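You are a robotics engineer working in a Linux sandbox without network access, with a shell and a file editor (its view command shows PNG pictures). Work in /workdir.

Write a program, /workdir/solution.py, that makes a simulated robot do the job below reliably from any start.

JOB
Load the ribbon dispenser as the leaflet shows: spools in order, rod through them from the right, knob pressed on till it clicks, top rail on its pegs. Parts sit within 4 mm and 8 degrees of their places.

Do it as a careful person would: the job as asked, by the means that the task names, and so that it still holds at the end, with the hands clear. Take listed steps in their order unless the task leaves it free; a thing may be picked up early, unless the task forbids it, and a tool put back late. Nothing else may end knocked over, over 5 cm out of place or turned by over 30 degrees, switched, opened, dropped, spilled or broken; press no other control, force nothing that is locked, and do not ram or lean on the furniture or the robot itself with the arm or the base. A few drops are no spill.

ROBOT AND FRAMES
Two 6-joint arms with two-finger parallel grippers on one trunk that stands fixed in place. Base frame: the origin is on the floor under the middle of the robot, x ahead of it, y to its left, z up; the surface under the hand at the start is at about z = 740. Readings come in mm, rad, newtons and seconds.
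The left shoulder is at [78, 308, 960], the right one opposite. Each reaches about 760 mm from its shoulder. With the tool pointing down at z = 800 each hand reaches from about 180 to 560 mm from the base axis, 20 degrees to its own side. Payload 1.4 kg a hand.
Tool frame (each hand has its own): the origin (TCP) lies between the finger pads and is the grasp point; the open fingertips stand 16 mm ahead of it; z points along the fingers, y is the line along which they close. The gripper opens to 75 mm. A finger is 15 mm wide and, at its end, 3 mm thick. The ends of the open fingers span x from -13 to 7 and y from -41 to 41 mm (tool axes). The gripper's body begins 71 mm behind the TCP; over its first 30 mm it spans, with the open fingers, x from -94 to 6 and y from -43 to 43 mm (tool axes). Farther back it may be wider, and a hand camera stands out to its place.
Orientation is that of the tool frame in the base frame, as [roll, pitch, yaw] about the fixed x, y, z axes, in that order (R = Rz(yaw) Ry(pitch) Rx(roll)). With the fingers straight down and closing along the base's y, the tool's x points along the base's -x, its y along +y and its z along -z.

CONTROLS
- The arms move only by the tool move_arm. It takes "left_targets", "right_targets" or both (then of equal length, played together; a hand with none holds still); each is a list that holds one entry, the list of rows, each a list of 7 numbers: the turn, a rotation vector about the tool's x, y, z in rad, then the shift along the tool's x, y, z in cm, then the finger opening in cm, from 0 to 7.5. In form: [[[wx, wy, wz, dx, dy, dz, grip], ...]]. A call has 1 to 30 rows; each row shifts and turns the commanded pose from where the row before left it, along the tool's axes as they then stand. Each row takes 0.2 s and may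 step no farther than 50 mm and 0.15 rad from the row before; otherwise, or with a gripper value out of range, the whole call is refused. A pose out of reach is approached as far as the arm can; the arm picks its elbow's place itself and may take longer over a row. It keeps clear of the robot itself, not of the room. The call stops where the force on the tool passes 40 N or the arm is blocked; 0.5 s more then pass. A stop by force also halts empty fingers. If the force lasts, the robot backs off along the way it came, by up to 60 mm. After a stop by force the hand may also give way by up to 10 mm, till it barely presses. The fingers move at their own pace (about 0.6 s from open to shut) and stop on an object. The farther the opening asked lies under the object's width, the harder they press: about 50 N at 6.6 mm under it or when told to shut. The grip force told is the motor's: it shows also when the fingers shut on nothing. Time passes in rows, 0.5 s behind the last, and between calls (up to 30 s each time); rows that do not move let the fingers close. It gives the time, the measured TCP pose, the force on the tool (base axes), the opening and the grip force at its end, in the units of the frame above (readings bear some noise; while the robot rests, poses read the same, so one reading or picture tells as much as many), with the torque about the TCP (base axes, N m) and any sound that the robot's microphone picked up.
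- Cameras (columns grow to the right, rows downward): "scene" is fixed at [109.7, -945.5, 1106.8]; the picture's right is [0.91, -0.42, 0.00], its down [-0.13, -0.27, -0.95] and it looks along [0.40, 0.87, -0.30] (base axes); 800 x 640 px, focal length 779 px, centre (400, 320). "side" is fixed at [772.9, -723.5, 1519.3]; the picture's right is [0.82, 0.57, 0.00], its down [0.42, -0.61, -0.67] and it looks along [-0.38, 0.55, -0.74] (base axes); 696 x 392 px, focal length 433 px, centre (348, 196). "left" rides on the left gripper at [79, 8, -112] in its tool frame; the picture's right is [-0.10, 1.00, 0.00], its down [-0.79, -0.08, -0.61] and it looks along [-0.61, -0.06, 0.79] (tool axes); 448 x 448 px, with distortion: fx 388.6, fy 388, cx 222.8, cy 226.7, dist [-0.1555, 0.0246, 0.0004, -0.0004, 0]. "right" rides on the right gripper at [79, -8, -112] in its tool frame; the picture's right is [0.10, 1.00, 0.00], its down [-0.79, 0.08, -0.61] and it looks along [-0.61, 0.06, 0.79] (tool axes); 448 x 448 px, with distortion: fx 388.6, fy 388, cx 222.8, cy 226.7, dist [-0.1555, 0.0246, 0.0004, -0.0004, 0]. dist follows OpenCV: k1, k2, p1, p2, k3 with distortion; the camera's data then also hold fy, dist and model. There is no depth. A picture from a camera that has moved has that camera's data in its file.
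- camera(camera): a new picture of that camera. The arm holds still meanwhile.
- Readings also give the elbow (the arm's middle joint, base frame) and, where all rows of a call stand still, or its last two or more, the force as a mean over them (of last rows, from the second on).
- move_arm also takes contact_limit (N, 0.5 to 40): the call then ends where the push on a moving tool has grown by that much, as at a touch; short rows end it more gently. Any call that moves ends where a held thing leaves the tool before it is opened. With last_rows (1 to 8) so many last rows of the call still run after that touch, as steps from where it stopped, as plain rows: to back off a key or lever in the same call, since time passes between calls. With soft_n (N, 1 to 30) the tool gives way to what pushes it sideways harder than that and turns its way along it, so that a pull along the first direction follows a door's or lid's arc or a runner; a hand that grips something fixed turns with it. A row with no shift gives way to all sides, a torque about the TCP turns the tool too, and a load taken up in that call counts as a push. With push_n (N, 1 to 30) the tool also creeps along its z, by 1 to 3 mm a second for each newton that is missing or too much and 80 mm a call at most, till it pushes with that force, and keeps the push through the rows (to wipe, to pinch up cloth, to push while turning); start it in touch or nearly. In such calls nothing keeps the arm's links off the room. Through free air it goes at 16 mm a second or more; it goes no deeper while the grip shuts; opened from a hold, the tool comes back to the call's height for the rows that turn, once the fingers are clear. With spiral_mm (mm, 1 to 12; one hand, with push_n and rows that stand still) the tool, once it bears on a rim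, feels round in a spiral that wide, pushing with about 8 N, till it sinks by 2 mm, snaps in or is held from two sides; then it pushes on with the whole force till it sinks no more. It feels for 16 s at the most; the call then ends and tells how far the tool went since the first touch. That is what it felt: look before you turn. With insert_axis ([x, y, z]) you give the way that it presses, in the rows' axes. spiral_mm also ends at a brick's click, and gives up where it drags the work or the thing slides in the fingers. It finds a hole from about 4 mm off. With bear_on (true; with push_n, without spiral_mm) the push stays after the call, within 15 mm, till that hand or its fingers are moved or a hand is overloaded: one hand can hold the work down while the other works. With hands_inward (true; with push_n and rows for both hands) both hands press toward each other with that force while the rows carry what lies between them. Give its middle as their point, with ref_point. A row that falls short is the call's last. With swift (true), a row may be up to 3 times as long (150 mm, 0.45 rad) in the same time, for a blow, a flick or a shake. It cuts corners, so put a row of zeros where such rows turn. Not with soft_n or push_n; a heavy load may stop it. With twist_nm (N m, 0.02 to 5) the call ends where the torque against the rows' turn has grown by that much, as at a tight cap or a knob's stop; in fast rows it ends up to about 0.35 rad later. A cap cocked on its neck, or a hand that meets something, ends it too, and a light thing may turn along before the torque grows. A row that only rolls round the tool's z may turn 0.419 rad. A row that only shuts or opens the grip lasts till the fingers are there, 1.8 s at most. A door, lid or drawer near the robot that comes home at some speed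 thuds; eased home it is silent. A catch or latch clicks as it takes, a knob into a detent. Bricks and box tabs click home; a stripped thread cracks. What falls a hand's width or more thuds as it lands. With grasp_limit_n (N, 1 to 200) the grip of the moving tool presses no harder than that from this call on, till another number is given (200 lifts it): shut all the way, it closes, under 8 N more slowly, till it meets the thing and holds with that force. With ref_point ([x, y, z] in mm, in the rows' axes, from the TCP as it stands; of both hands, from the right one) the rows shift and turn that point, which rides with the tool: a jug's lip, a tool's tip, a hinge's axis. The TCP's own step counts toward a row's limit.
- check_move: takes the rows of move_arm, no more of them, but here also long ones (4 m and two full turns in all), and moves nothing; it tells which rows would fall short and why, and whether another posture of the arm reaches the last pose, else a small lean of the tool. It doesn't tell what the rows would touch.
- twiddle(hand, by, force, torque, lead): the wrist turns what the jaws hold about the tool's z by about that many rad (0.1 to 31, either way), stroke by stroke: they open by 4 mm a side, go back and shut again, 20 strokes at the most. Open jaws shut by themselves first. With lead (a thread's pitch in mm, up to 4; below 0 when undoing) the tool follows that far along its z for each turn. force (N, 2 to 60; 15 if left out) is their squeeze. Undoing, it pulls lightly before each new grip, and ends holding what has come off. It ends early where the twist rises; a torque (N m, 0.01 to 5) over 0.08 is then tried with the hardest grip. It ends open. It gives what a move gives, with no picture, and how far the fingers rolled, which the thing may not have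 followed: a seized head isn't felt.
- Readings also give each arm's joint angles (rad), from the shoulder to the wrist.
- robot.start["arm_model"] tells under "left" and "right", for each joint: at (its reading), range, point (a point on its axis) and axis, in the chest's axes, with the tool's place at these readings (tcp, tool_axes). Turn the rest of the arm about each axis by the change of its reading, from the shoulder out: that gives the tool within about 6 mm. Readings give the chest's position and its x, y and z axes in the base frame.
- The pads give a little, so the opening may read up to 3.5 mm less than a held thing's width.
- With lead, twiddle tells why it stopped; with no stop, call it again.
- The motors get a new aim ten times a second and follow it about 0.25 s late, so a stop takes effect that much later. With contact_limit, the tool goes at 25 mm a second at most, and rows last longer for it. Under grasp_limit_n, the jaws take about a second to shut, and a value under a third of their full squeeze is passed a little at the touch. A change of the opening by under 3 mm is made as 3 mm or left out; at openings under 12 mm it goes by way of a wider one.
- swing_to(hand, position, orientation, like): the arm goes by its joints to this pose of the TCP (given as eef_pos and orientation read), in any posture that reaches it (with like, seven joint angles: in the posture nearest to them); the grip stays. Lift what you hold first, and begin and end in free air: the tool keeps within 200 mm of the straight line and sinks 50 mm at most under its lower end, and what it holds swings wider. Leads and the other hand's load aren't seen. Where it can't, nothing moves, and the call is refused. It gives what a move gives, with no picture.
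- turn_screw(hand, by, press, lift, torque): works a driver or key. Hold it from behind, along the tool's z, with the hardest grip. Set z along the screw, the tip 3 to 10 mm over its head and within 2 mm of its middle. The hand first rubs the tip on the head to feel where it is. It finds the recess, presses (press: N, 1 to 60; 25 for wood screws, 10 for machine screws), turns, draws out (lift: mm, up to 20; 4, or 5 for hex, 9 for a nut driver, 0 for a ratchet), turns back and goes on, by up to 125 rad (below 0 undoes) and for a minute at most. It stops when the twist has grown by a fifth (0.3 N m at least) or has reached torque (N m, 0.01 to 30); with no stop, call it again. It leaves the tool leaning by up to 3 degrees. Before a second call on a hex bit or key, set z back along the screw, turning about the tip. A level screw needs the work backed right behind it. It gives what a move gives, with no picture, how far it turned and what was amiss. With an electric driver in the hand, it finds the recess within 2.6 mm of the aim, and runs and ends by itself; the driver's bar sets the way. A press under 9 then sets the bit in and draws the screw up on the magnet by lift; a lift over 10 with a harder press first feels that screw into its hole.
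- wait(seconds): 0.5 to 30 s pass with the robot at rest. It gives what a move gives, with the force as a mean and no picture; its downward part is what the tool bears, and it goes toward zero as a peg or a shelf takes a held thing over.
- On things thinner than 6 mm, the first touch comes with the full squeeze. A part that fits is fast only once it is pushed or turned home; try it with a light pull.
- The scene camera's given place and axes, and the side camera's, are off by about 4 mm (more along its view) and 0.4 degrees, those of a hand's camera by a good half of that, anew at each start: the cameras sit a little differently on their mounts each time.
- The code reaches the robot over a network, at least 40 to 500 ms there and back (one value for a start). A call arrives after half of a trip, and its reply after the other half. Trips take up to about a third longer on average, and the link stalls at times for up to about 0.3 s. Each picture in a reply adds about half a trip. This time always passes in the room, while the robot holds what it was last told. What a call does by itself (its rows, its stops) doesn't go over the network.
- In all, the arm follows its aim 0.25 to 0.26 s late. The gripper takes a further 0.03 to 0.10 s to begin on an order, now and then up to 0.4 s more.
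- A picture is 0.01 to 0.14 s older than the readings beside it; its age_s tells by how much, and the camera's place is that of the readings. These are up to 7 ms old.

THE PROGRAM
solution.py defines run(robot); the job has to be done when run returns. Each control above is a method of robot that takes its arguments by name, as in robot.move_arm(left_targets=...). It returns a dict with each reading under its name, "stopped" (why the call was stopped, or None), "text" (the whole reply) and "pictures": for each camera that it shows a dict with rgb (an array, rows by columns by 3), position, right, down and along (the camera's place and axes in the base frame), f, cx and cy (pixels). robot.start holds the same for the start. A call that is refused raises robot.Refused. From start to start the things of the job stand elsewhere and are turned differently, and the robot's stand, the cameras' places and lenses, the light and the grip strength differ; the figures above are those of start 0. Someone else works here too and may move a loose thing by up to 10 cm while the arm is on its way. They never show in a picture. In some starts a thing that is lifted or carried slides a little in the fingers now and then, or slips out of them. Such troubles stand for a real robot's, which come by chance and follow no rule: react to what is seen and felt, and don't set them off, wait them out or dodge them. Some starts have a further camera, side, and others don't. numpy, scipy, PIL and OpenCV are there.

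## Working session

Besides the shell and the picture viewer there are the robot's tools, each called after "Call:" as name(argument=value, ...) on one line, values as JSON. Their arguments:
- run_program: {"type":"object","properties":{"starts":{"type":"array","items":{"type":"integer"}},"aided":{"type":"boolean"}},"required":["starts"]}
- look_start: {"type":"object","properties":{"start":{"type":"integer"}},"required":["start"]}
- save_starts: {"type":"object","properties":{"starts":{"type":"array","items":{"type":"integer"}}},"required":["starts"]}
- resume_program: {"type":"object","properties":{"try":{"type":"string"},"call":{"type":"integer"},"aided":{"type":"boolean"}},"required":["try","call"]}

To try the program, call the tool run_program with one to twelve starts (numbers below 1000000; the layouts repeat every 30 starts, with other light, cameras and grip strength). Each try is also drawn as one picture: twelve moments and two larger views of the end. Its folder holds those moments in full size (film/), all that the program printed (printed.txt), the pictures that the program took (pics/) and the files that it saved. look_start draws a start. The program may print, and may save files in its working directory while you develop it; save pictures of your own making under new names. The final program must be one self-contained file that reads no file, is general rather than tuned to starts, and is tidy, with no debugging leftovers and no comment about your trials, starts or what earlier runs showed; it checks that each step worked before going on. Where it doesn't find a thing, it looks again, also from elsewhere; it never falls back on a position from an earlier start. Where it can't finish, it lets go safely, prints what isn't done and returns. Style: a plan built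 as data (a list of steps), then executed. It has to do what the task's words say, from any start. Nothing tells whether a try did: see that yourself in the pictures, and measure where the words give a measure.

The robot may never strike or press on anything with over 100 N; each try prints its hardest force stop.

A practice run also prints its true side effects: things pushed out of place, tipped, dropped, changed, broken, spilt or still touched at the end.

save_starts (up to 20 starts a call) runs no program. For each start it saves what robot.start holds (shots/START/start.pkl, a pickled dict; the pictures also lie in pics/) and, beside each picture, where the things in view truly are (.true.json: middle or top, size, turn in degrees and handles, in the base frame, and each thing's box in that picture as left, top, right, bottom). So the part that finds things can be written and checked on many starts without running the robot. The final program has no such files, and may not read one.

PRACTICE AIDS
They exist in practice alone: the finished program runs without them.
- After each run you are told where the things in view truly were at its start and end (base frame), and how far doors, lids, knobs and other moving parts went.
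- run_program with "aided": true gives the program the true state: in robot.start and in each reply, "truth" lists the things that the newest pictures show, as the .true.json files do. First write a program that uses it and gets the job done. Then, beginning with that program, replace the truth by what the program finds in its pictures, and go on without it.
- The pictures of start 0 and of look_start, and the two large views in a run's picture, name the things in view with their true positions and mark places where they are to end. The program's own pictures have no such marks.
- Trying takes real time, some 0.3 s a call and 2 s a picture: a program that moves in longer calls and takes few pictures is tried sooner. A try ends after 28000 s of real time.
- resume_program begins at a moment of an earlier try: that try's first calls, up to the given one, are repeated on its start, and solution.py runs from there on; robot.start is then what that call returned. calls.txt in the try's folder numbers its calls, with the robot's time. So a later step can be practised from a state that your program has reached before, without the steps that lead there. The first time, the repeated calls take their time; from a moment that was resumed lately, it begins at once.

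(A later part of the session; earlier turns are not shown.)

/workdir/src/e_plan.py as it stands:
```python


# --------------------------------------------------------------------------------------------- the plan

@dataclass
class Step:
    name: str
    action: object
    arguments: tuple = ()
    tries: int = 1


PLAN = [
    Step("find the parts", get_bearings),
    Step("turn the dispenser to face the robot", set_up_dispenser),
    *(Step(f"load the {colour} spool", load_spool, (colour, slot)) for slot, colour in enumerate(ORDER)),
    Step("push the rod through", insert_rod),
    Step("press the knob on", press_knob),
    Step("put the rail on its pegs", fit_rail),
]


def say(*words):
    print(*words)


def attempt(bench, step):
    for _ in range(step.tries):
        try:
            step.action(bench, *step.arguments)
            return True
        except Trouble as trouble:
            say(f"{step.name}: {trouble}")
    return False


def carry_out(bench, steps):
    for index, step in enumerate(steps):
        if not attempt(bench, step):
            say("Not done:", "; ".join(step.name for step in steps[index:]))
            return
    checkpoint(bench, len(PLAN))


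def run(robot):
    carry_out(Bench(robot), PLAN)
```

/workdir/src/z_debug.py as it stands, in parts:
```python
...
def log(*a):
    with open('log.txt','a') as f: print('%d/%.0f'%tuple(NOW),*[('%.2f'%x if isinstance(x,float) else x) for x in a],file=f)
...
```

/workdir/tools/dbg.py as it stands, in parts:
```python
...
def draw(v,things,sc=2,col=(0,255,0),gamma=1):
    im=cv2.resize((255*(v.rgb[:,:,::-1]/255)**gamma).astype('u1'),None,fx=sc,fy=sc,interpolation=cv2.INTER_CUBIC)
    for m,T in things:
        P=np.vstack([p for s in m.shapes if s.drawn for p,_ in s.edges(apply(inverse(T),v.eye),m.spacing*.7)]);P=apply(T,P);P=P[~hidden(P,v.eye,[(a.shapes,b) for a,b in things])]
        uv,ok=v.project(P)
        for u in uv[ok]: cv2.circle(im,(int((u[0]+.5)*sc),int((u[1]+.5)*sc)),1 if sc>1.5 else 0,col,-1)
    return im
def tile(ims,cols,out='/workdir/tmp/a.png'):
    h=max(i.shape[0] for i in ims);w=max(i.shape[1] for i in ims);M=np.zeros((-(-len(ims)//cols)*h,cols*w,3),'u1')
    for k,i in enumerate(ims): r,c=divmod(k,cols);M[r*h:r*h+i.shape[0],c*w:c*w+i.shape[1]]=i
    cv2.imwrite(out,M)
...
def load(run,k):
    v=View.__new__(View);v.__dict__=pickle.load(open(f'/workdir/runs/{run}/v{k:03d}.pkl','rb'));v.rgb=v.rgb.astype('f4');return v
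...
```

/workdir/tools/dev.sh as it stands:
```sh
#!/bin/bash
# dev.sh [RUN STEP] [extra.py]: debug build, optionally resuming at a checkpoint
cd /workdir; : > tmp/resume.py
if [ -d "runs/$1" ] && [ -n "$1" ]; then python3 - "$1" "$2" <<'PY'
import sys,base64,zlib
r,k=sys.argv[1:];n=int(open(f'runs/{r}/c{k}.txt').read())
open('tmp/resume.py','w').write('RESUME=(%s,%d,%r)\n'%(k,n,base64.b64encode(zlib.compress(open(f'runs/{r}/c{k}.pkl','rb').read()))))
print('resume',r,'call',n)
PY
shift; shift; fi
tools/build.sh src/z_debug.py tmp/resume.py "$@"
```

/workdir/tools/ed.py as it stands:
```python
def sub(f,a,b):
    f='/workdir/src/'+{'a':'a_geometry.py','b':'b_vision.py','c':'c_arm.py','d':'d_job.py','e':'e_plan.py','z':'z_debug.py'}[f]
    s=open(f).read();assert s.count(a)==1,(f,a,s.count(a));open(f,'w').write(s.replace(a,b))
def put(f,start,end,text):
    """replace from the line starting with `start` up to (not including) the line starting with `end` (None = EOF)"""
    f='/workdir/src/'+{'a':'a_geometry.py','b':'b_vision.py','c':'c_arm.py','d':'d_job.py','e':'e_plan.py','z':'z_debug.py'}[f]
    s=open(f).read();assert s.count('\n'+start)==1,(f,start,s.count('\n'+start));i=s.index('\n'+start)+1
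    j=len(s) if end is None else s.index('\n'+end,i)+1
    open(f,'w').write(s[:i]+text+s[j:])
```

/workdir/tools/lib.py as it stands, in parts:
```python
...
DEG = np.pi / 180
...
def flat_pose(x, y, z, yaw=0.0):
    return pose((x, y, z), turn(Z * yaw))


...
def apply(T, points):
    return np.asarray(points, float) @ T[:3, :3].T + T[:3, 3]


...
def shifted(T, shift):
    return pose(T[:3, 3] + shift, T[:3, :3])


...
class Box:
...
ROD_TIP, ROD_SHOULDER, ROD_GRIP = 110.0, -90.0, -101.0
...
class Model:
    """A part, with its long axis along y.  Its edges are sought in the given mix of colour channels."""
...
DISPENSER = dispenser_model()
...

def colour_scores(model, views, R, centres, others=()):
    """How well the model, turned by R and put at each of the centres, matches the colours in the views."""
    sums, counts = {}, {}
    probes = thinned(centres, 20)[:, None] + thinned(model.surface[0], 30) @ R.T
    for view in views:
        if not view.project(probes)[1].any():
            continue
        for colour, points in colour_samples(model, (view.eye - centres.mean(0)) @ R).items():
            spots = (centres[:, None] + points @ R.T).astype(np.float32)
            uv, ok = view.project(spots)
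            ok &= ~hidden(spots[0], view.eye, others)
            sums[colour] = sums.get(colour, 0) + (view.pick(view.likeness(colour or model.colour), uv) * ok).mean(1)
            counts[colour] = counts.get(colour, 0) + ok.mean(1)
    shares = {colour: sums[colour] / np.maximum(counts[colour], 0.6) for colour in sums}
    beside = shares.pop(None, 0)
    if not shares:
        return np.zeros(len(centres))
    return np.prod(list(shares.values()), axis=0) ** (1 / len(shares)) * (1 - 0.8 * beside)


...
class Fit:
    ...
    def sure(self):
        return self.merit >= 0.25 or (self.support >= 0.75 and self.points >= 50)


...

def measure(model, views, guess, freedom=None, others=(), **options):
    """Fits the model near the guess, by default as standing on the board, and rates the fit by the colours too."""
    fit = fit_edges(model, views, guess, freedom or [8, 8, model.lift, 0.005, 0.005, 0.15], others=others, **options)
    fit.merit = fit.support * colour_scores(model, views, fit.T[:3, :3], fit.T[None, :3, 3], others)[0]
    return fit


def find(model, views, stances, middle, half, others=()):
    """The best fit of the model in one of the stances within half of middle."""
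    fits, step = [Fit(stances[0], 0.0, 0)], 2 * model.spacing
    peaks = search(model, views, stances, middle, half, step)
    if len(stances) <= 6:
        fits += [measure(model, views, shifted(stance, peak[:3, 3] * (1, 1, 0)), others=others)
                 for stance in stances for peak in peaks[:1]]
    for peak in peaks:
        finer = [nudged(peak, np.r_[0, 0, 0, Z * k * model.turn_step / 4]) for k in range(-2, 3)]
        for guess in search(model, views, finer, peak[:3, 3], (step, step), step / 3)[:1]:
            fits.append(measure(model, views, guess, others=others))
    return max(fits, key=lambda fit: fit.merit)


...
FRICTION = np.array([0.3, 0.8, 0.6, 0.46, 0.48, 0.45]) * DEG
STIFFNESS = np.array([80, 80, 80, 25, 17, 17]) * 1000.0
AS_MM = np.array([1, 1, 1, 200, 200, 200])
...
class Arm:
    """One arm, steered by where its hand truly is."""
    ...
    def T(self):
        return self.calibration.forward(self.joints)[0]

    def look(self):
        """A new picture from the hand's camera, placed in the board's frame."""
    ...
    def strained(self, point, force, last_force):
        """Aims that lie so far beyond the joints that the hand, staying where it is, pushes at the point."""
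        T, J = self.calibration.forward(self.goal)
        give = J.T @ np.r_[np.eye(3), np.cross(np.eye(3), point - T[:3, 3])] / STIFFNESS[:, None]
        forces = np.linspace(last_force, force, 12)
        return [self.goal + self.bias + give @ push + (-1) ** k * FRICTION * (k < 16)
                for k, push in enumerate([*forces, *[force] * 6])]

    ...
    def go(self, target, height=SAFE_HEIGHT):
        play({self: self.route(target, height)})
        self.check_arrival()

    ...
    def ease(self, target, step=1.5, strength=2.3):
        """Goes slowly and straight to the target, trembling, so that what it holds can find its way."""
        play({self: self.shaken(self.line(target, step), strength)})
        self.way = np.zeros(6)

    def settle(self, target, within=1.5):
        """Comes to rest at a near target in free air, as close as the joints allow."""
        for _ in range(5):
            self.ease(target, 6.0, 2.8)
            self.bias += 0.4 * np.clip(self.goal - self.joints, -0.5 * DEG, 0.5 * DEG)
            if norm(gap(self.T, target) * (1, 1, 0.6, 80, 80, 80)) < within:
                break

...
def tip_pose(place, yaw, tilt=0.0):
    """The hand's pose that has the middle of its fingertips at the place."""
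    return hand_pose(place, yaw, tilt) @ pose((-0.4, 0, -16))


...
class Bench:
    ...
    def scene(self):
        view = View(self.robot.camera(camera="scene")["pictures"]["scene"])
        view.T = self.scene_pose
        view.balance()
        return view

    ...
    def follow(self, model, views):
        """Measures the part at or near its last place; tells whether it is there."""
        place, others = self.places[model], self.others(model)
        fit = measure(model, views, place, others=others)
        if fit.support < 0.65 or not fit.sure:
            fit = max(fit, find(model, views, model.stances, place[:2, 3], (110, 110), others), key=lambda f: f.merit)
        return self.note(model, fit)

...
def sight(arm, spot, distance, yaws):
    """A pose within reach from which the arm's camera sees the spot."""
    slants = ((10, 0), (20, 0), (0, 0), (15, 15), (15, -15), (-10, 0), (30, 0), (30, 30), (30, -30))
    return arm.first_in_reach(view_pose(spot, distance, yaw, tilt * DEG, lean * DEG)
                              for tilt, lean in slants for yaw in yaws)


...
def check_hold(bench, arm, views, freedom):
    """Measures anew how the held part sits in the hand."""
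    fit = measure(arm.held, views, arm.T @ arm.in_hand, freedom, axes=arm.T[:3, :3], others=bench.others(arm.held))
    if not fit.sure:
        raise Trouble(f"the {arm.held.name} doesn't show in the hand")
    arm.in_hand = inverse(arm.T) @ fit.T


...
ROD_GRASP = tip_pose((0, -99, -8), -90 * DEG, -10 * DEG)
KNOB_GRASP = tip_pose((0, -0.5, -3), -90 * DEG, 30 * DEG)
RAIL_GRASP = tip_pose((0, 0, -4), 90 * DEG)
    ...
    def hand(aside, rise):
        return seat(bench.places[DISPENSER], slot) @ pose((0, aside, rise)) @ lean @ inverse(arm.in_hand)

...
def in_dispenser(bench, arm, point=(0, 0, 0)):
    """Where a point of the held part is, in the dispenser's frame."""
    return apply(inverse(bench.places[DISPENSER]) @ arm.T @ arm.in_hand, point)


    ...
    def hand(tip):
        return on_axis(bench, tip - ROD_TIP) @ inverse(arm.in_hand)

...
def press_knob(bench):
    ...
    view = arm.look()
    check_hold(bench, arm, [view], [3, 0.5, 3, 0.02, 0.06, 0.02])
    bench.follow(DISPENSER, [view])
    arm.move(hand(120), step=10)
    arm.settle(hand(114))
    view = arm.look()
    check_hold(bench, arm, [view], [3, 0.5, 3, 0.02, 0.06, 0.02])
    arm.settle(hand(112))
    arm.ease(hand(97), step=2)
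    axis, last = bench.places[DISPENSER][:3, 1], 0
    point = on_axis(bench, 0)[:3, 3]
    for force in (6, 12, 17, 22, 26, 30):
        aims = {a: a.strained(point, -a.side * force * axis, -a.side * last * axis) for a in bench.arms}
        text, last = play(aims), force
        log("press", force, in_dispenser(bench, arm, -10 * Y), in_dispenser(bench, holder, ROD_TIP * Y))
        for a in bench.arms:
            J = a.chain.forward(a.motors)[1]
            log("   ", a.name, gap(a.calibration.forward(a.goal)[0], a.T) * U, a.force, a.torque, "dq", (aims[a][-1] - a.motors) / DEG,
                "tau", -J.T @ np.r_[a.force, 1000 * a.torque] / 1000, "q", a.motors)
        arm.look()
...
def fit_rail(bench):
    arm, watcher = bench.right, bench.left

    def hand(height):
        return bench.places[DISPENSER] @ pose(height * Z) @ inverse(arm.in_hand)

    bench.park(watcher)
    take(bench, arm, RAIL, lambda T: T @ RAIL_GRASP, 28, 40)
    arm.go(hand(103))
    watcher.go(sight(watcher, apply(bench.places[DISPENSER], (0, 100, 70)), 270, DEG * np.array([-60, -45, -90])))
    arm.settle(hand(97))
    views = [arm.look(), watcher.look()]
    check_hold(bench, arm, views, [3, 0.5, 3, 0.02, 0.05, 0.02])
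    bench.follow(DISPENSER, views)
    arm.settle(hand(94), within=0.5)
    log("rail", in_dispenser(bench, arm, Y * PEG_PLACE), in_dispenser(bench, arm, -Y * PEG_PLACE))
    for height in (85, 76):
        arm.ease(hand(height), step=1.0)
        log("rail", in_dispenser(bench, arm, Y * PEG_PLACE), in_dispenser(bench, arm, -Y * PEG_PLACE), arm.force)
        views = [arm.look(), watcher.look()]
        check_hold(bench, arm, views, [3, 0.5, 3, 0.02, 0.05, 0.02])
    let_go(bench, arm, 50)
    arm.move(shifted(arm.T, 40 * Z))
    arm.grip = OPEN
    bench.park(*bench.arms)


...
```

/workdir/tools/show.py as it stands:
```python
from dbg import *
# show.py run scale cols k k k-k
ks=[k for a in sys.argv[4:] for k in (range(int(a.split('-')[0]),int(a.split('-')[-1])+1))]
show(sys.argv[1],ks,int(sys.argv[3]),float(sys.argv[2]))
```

View /workdir/runs/021_start0/film.png

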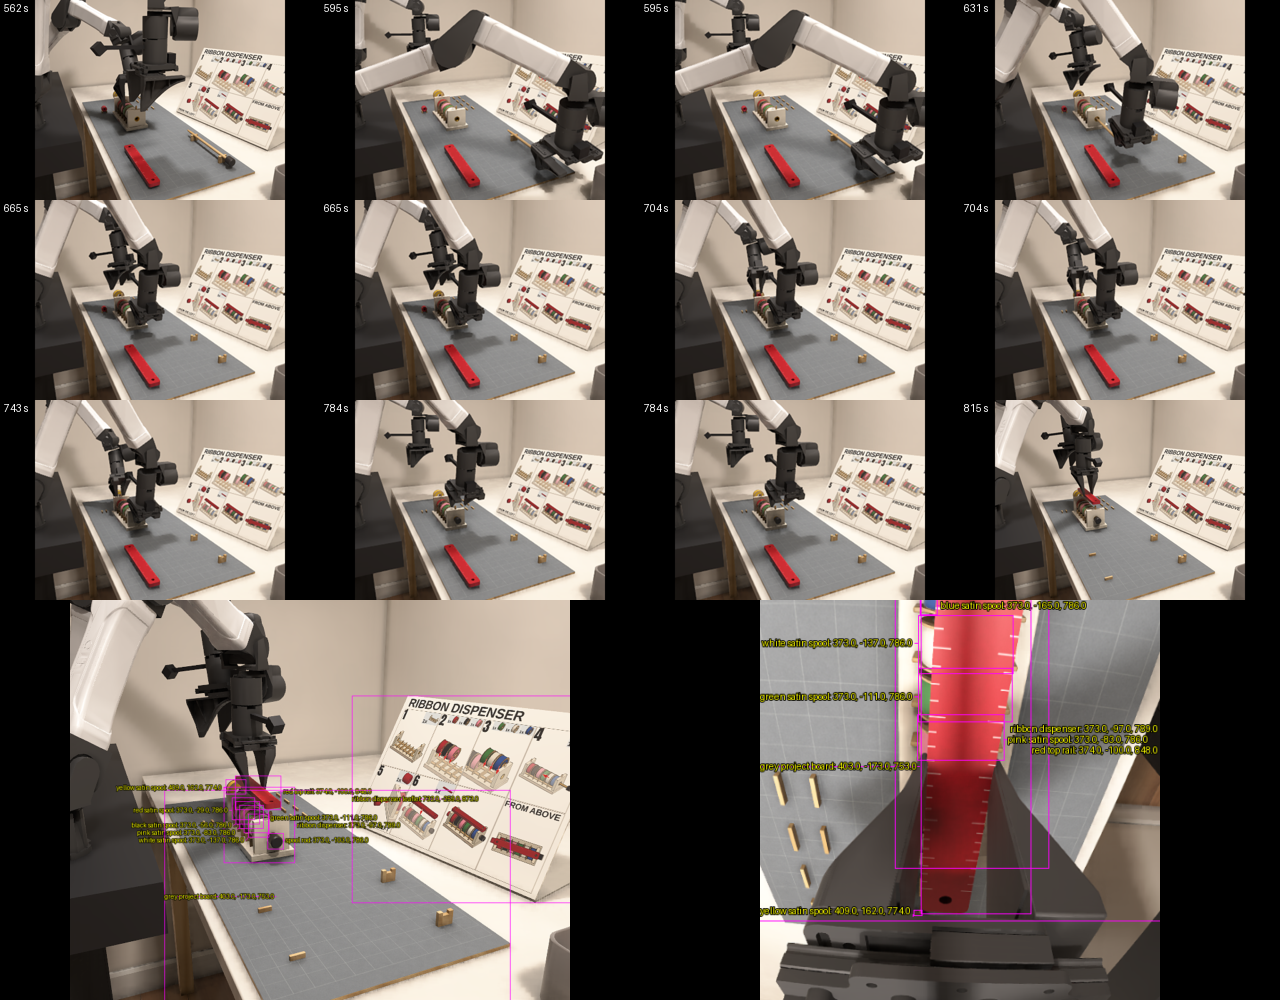

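```bash
cd /workdir/tools && python3 - <<'EOF'
from ed import *
sub('c','[80, 80, 80, 25, 17, 17]','[80, 80, 80, 10.5, 10.5, 10.5]')
sub('d','KNOB_GRASP = tip_pose((0, -0.5, -3), -90 * DEG, 30 * DEG)','KNOB_GRASP = tip_pose((0, 1.5, -2.3), -90 * DEG, 38 * DEG)')
sub('d','arm.ease(hand(97), step=2)','arm.ease(hand(94), step=2)\n    log("on", in_dispenser(bench, arm, -10 * Y), in_dispenser(bench, holder, ROD_TIP * Y))')
sub('d','for force in (6, 12, 17, 22, 26, 30):','for force in (5, 10, 14, 18, 22, 26, 30):')
sub('d','''    watcher.go(sight(watcher, apply(bench.places[DISPENSER], (0, 100, 70)), 270, DEG * np.array([-60, -45, -90])))
    arm.settle(hand(97))
    views = [arm.look(), watcher.look()]''','''    arm.settle(hand(97))
    views = [arm.look(), bench.scene()]''')
sub('d','''        views = [arm.look(), watcher.look()]
        check_hold(bench, arm, views, [3, 0.5, 3, 0.02, 0.05, 0.02])
    let_go''','''        views = [arm.look(), bench.scene()]
        check_hold(bench, arm, views, [3, 0.5, 3, 0.02, 0.05, 0.02])
    let_go''')
sub('d','''    bench.follow(DISPENSER, views)
    arm.settle(hand(94), within=0.5)''','''    bench.follow(DISPENSER, views[:1])
    arm.settle(hand(94), within=0.5)''')
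sub('b','def colour_scores(model, views, R, centres, others=()):','def colour_scores(model, views, R, centres, others=(), in_sight=0.6):')
sub('b','''    """How well the model, turned by R and put at each of the centres, matches the colours in the views."""''','''    """How well the model, turned by R and put at each of the centres, matches the colours in the views.

    It counts against a place where less than the share in_sight of a colour can be seen.
    """''')
sub('b','''    shares = {colour: sums[colour] / np.maximum(counts[colour], 0.6) for colour in sums}''','''    shares = {colour: (sums[colour] + 0.01) / np.maximum(counts[colour] + 0.02, in_sight) for colour in sums}''')
sub('b','fit.T[None, :3, 3], others)[0]','fit.T[None, :3, 3], others, in_sight)[0]')
sub('b','def measure(model, views, guess, freedom=None, others=(), **options):','def measure(model, views, guess, freedom=None, others=(), in_sight=0.0, **options):')
sub('b','''shifted(stance, peak[:3, 3] * (1, 1, 0)), others=others)''','''shifted(stance, peak[:3, 3] * (1, 1, 0)), None, others, 0.6)''')
sub('b','''fits.append(measure(model, views, guess, others=others))''','''fits.append(measure(model, views, guess, None, others, 0.6))''')
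sub('b','''return self.merit >= 0.25 or (self.support >= 0.75 and self.points >= 50)''','''return (self.merit >= 0.25 and self.points >= 20) or (self.support >= 0.75 and self.points >= 50)''')
EOF
./dev.sh 020_start0 9
```

```text
resume 020_start0 call 253
```

Call:
resume_program(try="020_start0", call=253)

```text
start 0: the program ran to its end; ended at 815 s after 58 calls; force stops 0; side effects: none; picture: runs/022_start0/film.png
truly, at the start (base frame, mm): ribbon dispenser middle [433.0, -196.0, 789.0], turned 86.0 degrees; red satin spool middle [499.0, 106.0, 774.0], turned -115.0 degrees; black satin spool middle [409.0, 50.0, 774.0], turned -114.0 degrees; pink satin spool middle [498.0, -6.0, 774.0], turned -113.0 degrees; green satin spool middle [499.0, 162.0, 774.0], turned -116.0 degrees; white satin spool middle [409.0, 106.0, 774.0], turned -115.0 degrees; blue satin spool middle [499.0, 50.0, 774.0], turned -114.0 degrees; spool rod middle [513.0, -413.0, 766.0], turned -180.0 degrees; red top rail middle [303.0, -413.0, 757.0], turned -90.0 degrees; red end knob middle [309.0, 27.0, 763.0], turned -90.0 degrees; grey project board middle [403.0, -173.0, 753.0], turned -90.0 degrees; yellow satin spool middle [409.0, 162.0, 774.0], turned -116.0 degrees; ribbon dispenser leaflet middle [732.0, -259.0, 873.0], turned -78.0 degrees
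truly, at the end (base frame, mm): ribbon dispenser middle [376.0, -99.0, 789.0], turned -90.0 degrees; red satin spool middle [377.0, -31.0, 786.0], turned 0.0 degrees; black satin spool middle [376.0, -58.0, 786.0], turned 180.0 degrees; pink satin spool middle [376.0, -85.0, 786.0], turned 180.0 degrees; green satin spool middle [376.0, -113.0, 786.0], turned 0.0 degrees; white satin spool middle [376.0, -139.0, 786.0], turned 0.0 degrees; blue satin spool middle [376.0, -167.0, 786.0], turned 0.0 degrees; spool rod middle [376.0, -103.0, 786.0], turned 0.0 degrees; red top rail middle [301.0, -411.0, 750.0], turned -61.0 degrees; red end knob middle [377.0, 5.0, 786.0], turned 179.0 degrees; yellow satin spool middle [409.0, 162.0, 774.0], turned -3.0 degrees; grey project board middle [403.0, -173.0, 753.0], turned -90.0 degrees; ribbon dispenser leaflet middle [732.0, -259.0, 873.0], turned -78.0 degrees
put the rail on its pegs: the move was stopped: stopped in row 7 (right hand): the held thing left the tool; the commanded pose is now the measured one
Not done: put the rail on its pegs
```

```bash
cd /workdir && cat runs/022_start0/log.txt | cut -c1-250
```

```text
253/0 STEP 9 press the knob on real 0
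256/678  look 0 left True [-0.3 -0.  -0.3 -0.1  0.1  0. ] creep 0.0 at [-94. 235.  93.] grip 74.90
256/678   fit knob [-0.3 -3.2 -1.9  0.  -0.   2.1] sup 0.72 merit 0.69 n 69
260/687  look 1 left True [ 0.4 -0.3  0.6  0.  -0.1  0. ] creep 0.2 at [-95. 207.  27.] grip 74.90
260/687   fit knob [-0.  -1.1  0.6  0.   0.   1.1] sup 0.76 merit 0.73 n 68
262/695 soft 21.30
266/701  look 2 left True [ 0.2  0.4 -0.4 -0.   0.1  0. ] creep 0.1 at [-28. 217.  77.] grip 20.80
266/701   fit knob [-0.1 -0.2  0.7  0.1 -0.  -0.1] sup 0.50 merit 0.42 n 32
266/701   fit dispenser [-0.4  0.7 -0.1 -0.1 -0.  -0. ] sup 0.82 merit 0.60 n 130
270/709  look 3 left True [ 0.  -0.3  0.4 -0.  -0.1  0.2] creep 0.2 at [-28. 208.  52.] grip 20.80
270/709   fit knob [ 0.   0.4  0.2 -0.6  0.  -0.1] sup 0.39 merit 0.34 n 31
272/721 on [-0.56 94.8  40.63] [  0.63 105.91  38.94]
273/726 press 5 [ 0.89 91.41 42.2 ] [  0.81 107.43  41.04]
273/726     left [ 0.86 -2.54  1.44 -0.55 -0.19 -0.18] [-0.9  4.7 -1. ] [ 0.05 -0.06  0.02] dq [ 0.82 -0.5  -0.92 -3.33 -2.97 -0.12] tau [ 1.21 -0.91 -1.58 -0.82 -0.55 -0.02] q [ 0.62  0.51  2.01  0.12  1.   -0.84]
273/726     right [ 0.22  0.1   0.03  0.09  0.12 -0.07] [-0.5 -3.7 -1.1] [-0.1  -0.03 -0.01] dq [ 0.95 -0.27 -0.06 -0.34 -4.24  0.04] tau [ 1.14 -0.42 -0.47 -0.15 -0.75  0.02] q [0.05 0.43 2.17 0.5  1.35 1.66]
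275/727  look 4 left True [-0.4  0.9 -0.3  0.   0.2  0.1] creep 0.1 at [-28. 186.  52.] grip 20.80
276/732 press 10 [ 1.44 90.69 42.62] [  0.27 108.53  42.22]
276/732     left [ 1.63 -4.    1.96 -0.85 -0.47 -0.18] [ 0.8  8.  -0.4] [0.13 0.03 0.05] dq [ 1.8  -0.84 -1.85 -6.6  -6.3  -0.27] tau [ 2.79 -0.87 -1.74 -1.01 -1.1  -0.03] q [ 0.62  0.51  2.01  0.11  1.   -0.84]
276/732     right [-0.29  1.17  0.19  0.37  0.14 -0.06] [ 0.2 -8.5 -0.3] [-0.09  0.05 -0.01] dq [ 1.98 -0.26 -0.24 -0.55 -8.33 -0.02] tau [ 2.72 -0.19 -0.22 -0.12 -1.41 -0.04] q [0.06 0.43 2.17 0.5  1.35 1.66]
278/734  look 5 left True [-0.5  1.1 -0.4  0.1  0.2  0.1] creep 0.0 at [-27. 186.  52.] grip 20.80
279/739 press 14 [ 1.7  90.7  42.92] [  0.59 109.82  43.33]
279/739     left [ 2.46 -4.97  2.64 -1.   -0.76 -0.51] [-1.4 11.8 -1.3] [ 0.21 -0.06  0.05] dq [ 2.62 -1.16 -2.34 -9.63 -8.9   0.12] tau [ 3.32 -1.8  -3.49 -1.92 -1.41 -0.07] q [ 0.62  0.51  2.    0.11  1.   -0.85]
279/739     right [ 0.    2.44  0.69  0.53  0.13 -0.07] [  2.7 -10.4  -0.2] [-0.15 -0.04 -0.07] dq [  2.7   -0.27  -0.24  -0.82 -11.67  -0.17] tau [ 3.63  0.31  0.84  0.5  -1.78 -0.19] q [0.06 0.43 2.17 0.5  1.34 1.66]
281/740  look 6 left True [-0.3  1.  -0.5  0.1  0.1  0.1] creep 0.0 at [-27. 186.  52.] grip 20.80
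282/745 press 18 [ 1.95 90.   43.24] [  0.45 110.72  44.9 ]
282/745     left [ 2.68 -6.3   3.22 -1.2  -0.94 -0.5 ] [ 1.9 15.2 -1. ] [ 0.23  0.01 -0.01] dq [  3.34  -1.38  -3.03 -12.28 -11.68  -0.2 ] tau [ 5.33 -1.64 -3.22 -1.82 -2.09  0.07] q [ 0.63  0.51  2.    0.1   1.   -0.84]
282/745     right [ 0.04  3.32  1.42  0.76  0.13 -0.02] [  1.4 -15.7  -0.4] [-0.18 -0.01 -0.01] dq [  3.52  -0.23  -0.25  -1.15 -14.94  -0.17] tau [ 5.13 -0.05  0.11  0.1  -2.61 -0.09] q [0.06 0.43 2.17 0.5  1.34 1.66]
284/747  look 7 left True [-0.3  1.3 -0.6  0.2  0.2  0.1] creep 0.1 at [-26. 185.  52.] grip 20.80
285/752   TEXT heard: snap
285/752 press 22 [ 2.37 89.96 43.54] [ -0.22 112.3   46.45]
285/752     left [ 3.18 -7.45  3.96 -1.39 -1.01 -0.62] [ 0.1 18.8 -0.9] [ 0.29 -0.02  0.09] dq [  4.17  -1.72  -3.5  -15.26 -14.12  -0.11] tau [ 6.02 -2.13 -4.54 -2.59 -2.37 -0.07] q [ 0.63  0.51  2.    0.1   1.   -0.84]
285/752     right [-0.4   4.88  1.93  1.04  0.19  0.05] [ -0.5 -18.   -0.1] [-0.22 -0.06  0.  ] dq [  4.24  -0.2   -0.33  -1.44 -18.16  -0.26] tau [ 5.65 -0.25 -0.62 -0.32 -2.94  0.02] q [0.06 0.43 2.17 0.5  1.33 1.67]
287/753  look 8 left True [-0.5  1.1 -0.6  0.2  0.1  0.1] creep 0.0 at [-26. 185.  53.] grip 20.80
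288/758 press 26 [ 3.11 89.52 43.75] [  0.18 113.29  47.09]
288/758     left [ 4.14 -8.61  4.48 -1.64 -1.32 -0.6 ] [ 0.6 22.9 -1.5] [ 0.34 -0.06  0.13] dq [  4.96  -1.96  -4.3  -17.76 -16.79  -0.33] tau [ 7.51 -2.67 -5.47 -3.07 -2.97 -0.05] q [ 0.63  0.51  2.    0.09  1.   -0.84]
288/758     right [-0.39  5.86  1.97  1.2   0.24 -0.06] [  0.9 -22.8  -0.3] [-0.28 -0.04 -0.11] dq [  5.01  -0.27  -0.4   -1.63 -21.49  -0.46] tau [ 7.42 -0.16 -0.26 -0.11 -3.76 -0.16] q [0.06 0.43 2.17 0.5  1.33 1.67]
290/760  look 9 left True [-0.8  1.4 -0.6  0.2  0.3  0.1] creep 0.1 at [-26. 185.  53.] grip 20.80
291/765 press 30 [ 2.82 89.58 43.7 ] [ -0.56 114.38  48.5 ]
291/765     left [ 4.71 -9.89  5.12 -1.77 -1.49 -0.69] [-1.1 26.5 -1.7] [ 0.35 -0.04  0.09] dq [  5.74  -2.29  -4.77 -20.68 -19.51  -0.44] tau [ 8.1  -3.28 -6.87 -3.86 -3.14 -0.12] q [ 0.63  0.51  2.    0.09  1.   -0.84]
291/765     right [-0.69  6.94  2.52  1.43  0.33  0.06] [  0.1 -25.6   0. ] [-0.31 -0.11 -0.08] dq [  5.8   -0.31  -0.38  -2.04 -24.75  -0.4 ] tau [ 8.19 -0.17 -0.54 -0.26 -4.17 -0.08] q [0.07 0.43 2.17 0.51 1.33 1.67]
293/766  look 10 left True [-0.3  1.1 -0.4  0.1  0.1  0.1] creep 0.1 at [-26. 185.  53.] grip 20.80
294/772 relaxed [-0.81 96.73 40.07] [  0.68 108.29  42.43] [ 1.3 -1.3 -0.2] [-0.1  0.  -0.4]
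300/780  look 11 left True [ 1.  -2.3  1.1 -0.3 -0.3 -0.1] creep 0.3 at [-26. 200. 102.] grip 45.00
300/780 STEP 10 put the rail on its pegs real 169
305/800  look 12 right True [-0.7 -1.6  0.  -0.1  0.1 -0.2] creep 0.1 at [-101. -240.   88.] grip 74.60
305/800   fit rail [ 0.  -0.5  0.6 -0.   0.  -0. ] sup 1.00 merit 0.95 n 128
309/809  look 13 right True [ 0.5  1.3  0.3 -0.  -0.1  0.2] creep 0.1 at [-100. -238.   24.] grip 74.60
309/809   fit rail [ 0.   0.1 -0.  -0.1 -0.   0. ] sup 0.99 merit 0.92 n 121
311/815   TEXT stopped in row 7 (right hand): the held thing left the tool; the commanded pose is now the measured one
311/815   STOPPED stopped in row 7 (right hand): the held thing left the tool; the commanded pose is now the measured one
311/815 SAY put the rail on its pegs: the move was stopped: stopped in row 7 (right hand): the held thing left the tool; the commanded pose is now the measured one
311/815 SAY Not done: put the rail on its pegs
311/815 END real 190
```

```bash
cd /workdir
grep -h "TEXT" runs/*/log.txt | sed 's/^[0-9/]* *//' | sed 's/[0-9.]\+/N/g' | sort | uniq -c | sort -rn | head -20; grep -B1 -A3 "out of reach\|leant" runs/01*/log.txt | cut -c1-260 | head -40; tail -3 runs/022_start0/moves.txt; tail -4 runs/022_start0/calls.txt; cd tools; python3 show.py 022_start0 1.4 3 10 11 13
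```

```text
     50 TEXT the left forearm leant on something, up to N N
      2 TEXT left hand out of reach, approached as far as the arm can: row N (row N: the arm would meet the other arm; short by N mm and N rad)
      1 TEXT stopped in row N (right hand): the held thing left the tool; the commanded pose is now the measured one
      1 TEXT heard: snap
runs/011_start0/log.txt-14/29   FIND yellow spool [  5.1 335.2  27.9] yaw 0.00 sup 0.87 merit 0.70
runs/011_start0/log.txt:15/66   TEXT the left forearm leant on something, up to 7 N
runs/011_start0/log.txt:16/71   TEXT the left forearm leant on something, up to 7 N
runs/011_start0/log.txt-17/71  look 9 right True [-0.8  0.1 -0.   0.  -0.   0. ] creep 0.3 at [-15. -21. 135.] grip 74.90
runs/011_start0/log.txt-17/71   fit dispenser [ 0.   0.1 -0.1 -0.   0.1 -0. ] sup 0.84 merit 0.69 n 575
runs/011_start0/log.txt:18/74   TEXT the left forearm leant on something, up to 7 N
runs/011_start0/log.txt-19/74  look 10 right True [-0.3  0.3 -0.1 -0.  -0.   0.2] creep 0.4 at [ 28. -22. 103.] grip 74.90
runs/011_start0/log.txt-19/74   fit dispenser [-0.   0.   0.   0.1  0.1  0.1] sup 0.87 merit 0.68 n 584
runs/011_start0/log.txt:20/76   TEXT the left forearm leant on something, up to 7 N
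runs/011_start0/log.txt:21/80   TEXT the left forearm leant on something, up to 9 N
runs/011_start0/log.txt-22/80  look 11 right True [-0.2  0.5 -0.2 -0.  -0.   0.2] creep 0.3 at [ 28. -23.  37.] grip 74.90
runs/011_start0/log.txt-22/80   fit dispenser [-0.1 -0.  -0.   0.1  0.1 -0. ] sup 0.83 merit 0.52 n 392
runs/011_start0/log.txt:23/83   TEXT the left forearm leant on something, up to 8 N
runs/011_start0/log.txt:24/84   TEXT the left forearm leant on something, up to 8 N
runs/011_start0/log.txt:25/91   TEXT the left forearm leant on something, up to 8 N
runs/011_start0/log.txt:26/96   TEXT the left forearm leant on something, up to 8 N
runs/011_start0/log.txt:27/98   TEXT the left forearm leant on something, up to 8 N
runs/011_start0/log.txt:28/100   TEXT the left forearm leant on something, up to 8 N
runs/011_start0/log.txt:29/107   TEXT the left forearm leant on something, up to 8 N
runs/011_start0/log.txt:30/110   TEXT the left forearm leant on something, up to 8 N
runs/011_start0/log.txt-31/110  look 12 right True [-0.4 -1.  -0.4 -0.   0.1  0.1] creep 1.0 at [-67.  75. 136.] grip 74.60
runs/011_start0/log.txt-31/110   fit dispenser [-3.1 -0.7 -0.2  0.2 -0.4 -0.2] sup 0.81 merit 0.65 n 587
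runs/011_start0/log.txt:32/118   TEXT the left forearm leant on something, up to 8 N
runs/011_start0/log.txt:33/121   TEXT the left forearm leant on something, up to 8 N
runs/011_start0/log.txt-34/121  look 13 right True [-2.2 -2.4  0.4  0.1 -0.3 -0.1] creep 3.9 at [-33.  53. 102.] grip 74.60
runs/011_start0/log.txt-34/121   fit dispenser [ 0.4 -0.  -0.3 -0.  -0.   0.3] sup 0.83 merit 0.68 n 586
runs/011_start0/log.txt:35/123   TEXT the left forearm leant on something, up to 8 N
runs/011_start0/log.txt:36/127   TEXT the left forearm leant on something, up to 10 N
runs/011_start0/log.txt:37/131   TEXT the left forearm leant on something, up to 10 N
runs/011_start0/log.txt:38/134   TEXT the left forearm leant on something, up to 10 N
runs/011_start0/log.txt:39/138   TEXT the left forearm leant on something, up to 10 N
runs/011_start0/log.txt-40/138  look 14 right True [-2.6 -1.7 -0.2  0.1 -0.2  0.1] creep 4.0 at [-32.  53.  37.] grip 74.60
runs/011_start0/log.txt-40/138   fit dispenser [ 0.1  0.   0.   0.1 -0.  -0. ] sup 0.84 merit 0.60 n 388
runs/011_start0/log.txt:41/140   TEXT the left forearm leant on something, up to 9 N
runs/011_start0/log.txt:42/142   TEXT the left forearm leant on something, up to 9 N
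runs/011_start0/log.txt:43/149   TEXT the left forearm leant on something, up to 9 N
runs/011_start0/log.txt:44/153   TEXT the left forearm leant on something, up to 9 N
runs/011_start0/log.txt:45/155   TEXT the left forearm leant on something, up to 9 N
runs/011_start0/log.txt:46/157   TEXT the left forearm leant on something, up to 8 N
runs/011_start0/log.txt:47/159   TEXT the left forearm leant on something, up to 9 N
303 right 54 [-0.2  0.8 -0.7  0.3  0.4  0.1] F [-0.1  0.1 -0.3]
306 right 6 [-0.6  0.6 -0.   0.3  0.2 -0. ] F [ 1.3 -0.5  0.1]
307 right 19 [-0.5  1.1 -0.4  0.3  0.2  0.1] F [-0.6 -0.1 -0.2]
308 809.2 s wait
309 809.5 s camera
310 812.6 s move_arm
311 814.9 s move_arm
```

View /workdir/tmp/a.png

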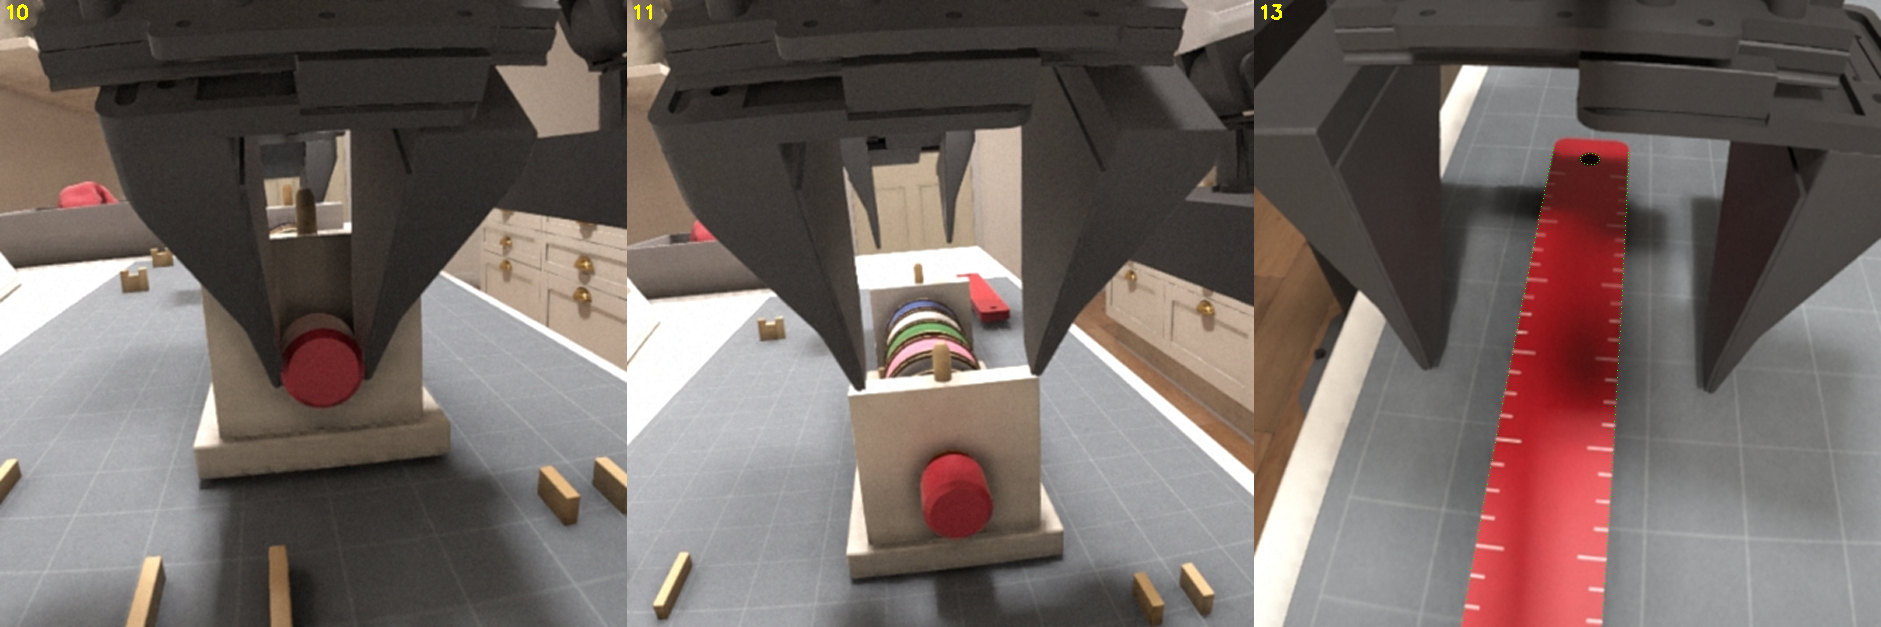

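```bash
cd /workdir/tools && grep -n "look" ../runs/017_start0/log.txt | awk '{print $1,$3,$4,$(NF-5),$(NF-4),$(NF-3),$(NF-2)}' | tr '\n' ';' | cut -c1-2500; cat > cradles.py <<'EOF'
from dbg import *
def pair(T,boxes):return (Model('c',boxes,'wood',2.0),T)
spool=[Box((s*17-2,-12,0),(s*17+2,12,8)) for s in(-1,1)]
knob=[Box((s*8.5-2,-7,0),(s*8.5+2,7,9)) for s in(-1,1)]
rod=[Box((-9,s*70-4,0),(9,s*70+4,20)) for s in(-1,1)]
rail=[Box((-11,s*60-3,0),(11,s*60+3,7)) for s in(-1,1)]
th=[pair(flat_pose(x,y,0),spool) for x,y in((5,223),(5,279),(95,167),(95,223),(95,279),(95,335))]+[pair(flat_pose(-95,200,0),knob),pair(flat_pose(110,-240,0),rod),pair(flat_pose(-100,-240,0),rail)]
ims=[]
for r,k in [a.split(':') for a in sys.argv[1:]]:
    v=load(r+'_start0',int(k));v.clear[:]=True;ims.append(np.ascontiguousarray(draw(v,th,2)[::-1,::-1]))
tile(ims,2)
EOF
python3 cradles.py 022:11 020:0 020:2 022:0
```

```text
2:4/14 0 left at [-76. 388. 150.];3:6/16 1 right at [-139. -320. 151.];4:9/23 2 left [ 3. 301. 155.];5:11/25 3 right [ 3. -302. 155.];6:14/32 4 left [ 48. 256. 155.];7:16/34 5 right [ 51. -256. 154.];8:19/39 6 left [ -1. 112. 154.];9:21/41 7 right [ -2. -111. 153.];23:26/83 9 right at [-17. -21. 134.];25:29/88 10 right [ 27. -23. 102.];27:34/100 11 right [ 28. -23. 37.];29:44/133 12 right at [-65. 75. 137.];31:47/138 13 right at [-29. 57. 102.];33:51/146 14 right at [-28. 57. 38.];35:59/161 15 right at [-73. 73. 137.];38:63/172 16 left [ 92. 280. 99.];40:69/189 17 left [ 94. 281. 36.];42:73/198 18 left at [-30. 135. 111.];45:77/207 19 left at [-29. 143. 69.];50:85/230 20 left at [-28. 142. 94.];54:88/234 21 left [ 4. 245. 99.];56:92/243 22 left [ 5. 228. 35.];58:96/251 23 left at [-29. 116. 110.];61:101/264 24 left at [-29. 120. 68.];66:111/295 25 left at [-30. 120. 93.];70:114/300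 26 left [ 93. 187. 98.];72:118/308 27 left [ 94. 172. 36.];74:122/317 28 left at [-28. 88. 111.];77:127/329 29 left at [-28. 92. 68.];82:136/357 30 left at [-28. 94. 93.];86:139/362 31 left [ 93. 355. 98.];88:144/375 32 left [ 94. 341. 33.];90:148/385 33 left at [-29. 63. 108.];93:153/398 34 left at [-28. 65. 64.];98:161/421 35 left at [-27. 67. 92.];102:164/427 36 left [ 3. 300. 98.];104:169/439 37 left [ 5. 285. 35.];106:173/449 38 left at [-28. 35. 115.];109:178/462 39 left at [-27. 38. 67.];114:189/498 40 left at [-28. 42. 94.];118:192/504 41 left [ 95. 253. 100.];120:197/517 42 left [ 94. 231. 34.];122:201/526 43 left at [-29. 20. 106.];125:205/535 44 left at [-29. 14. 68.];130:214/562 45 left at [-26. 14. 95.];134:218/574 46 right [ 102. -348. 87.];136:223/587 47 right [ 109. -343. 29.];
```

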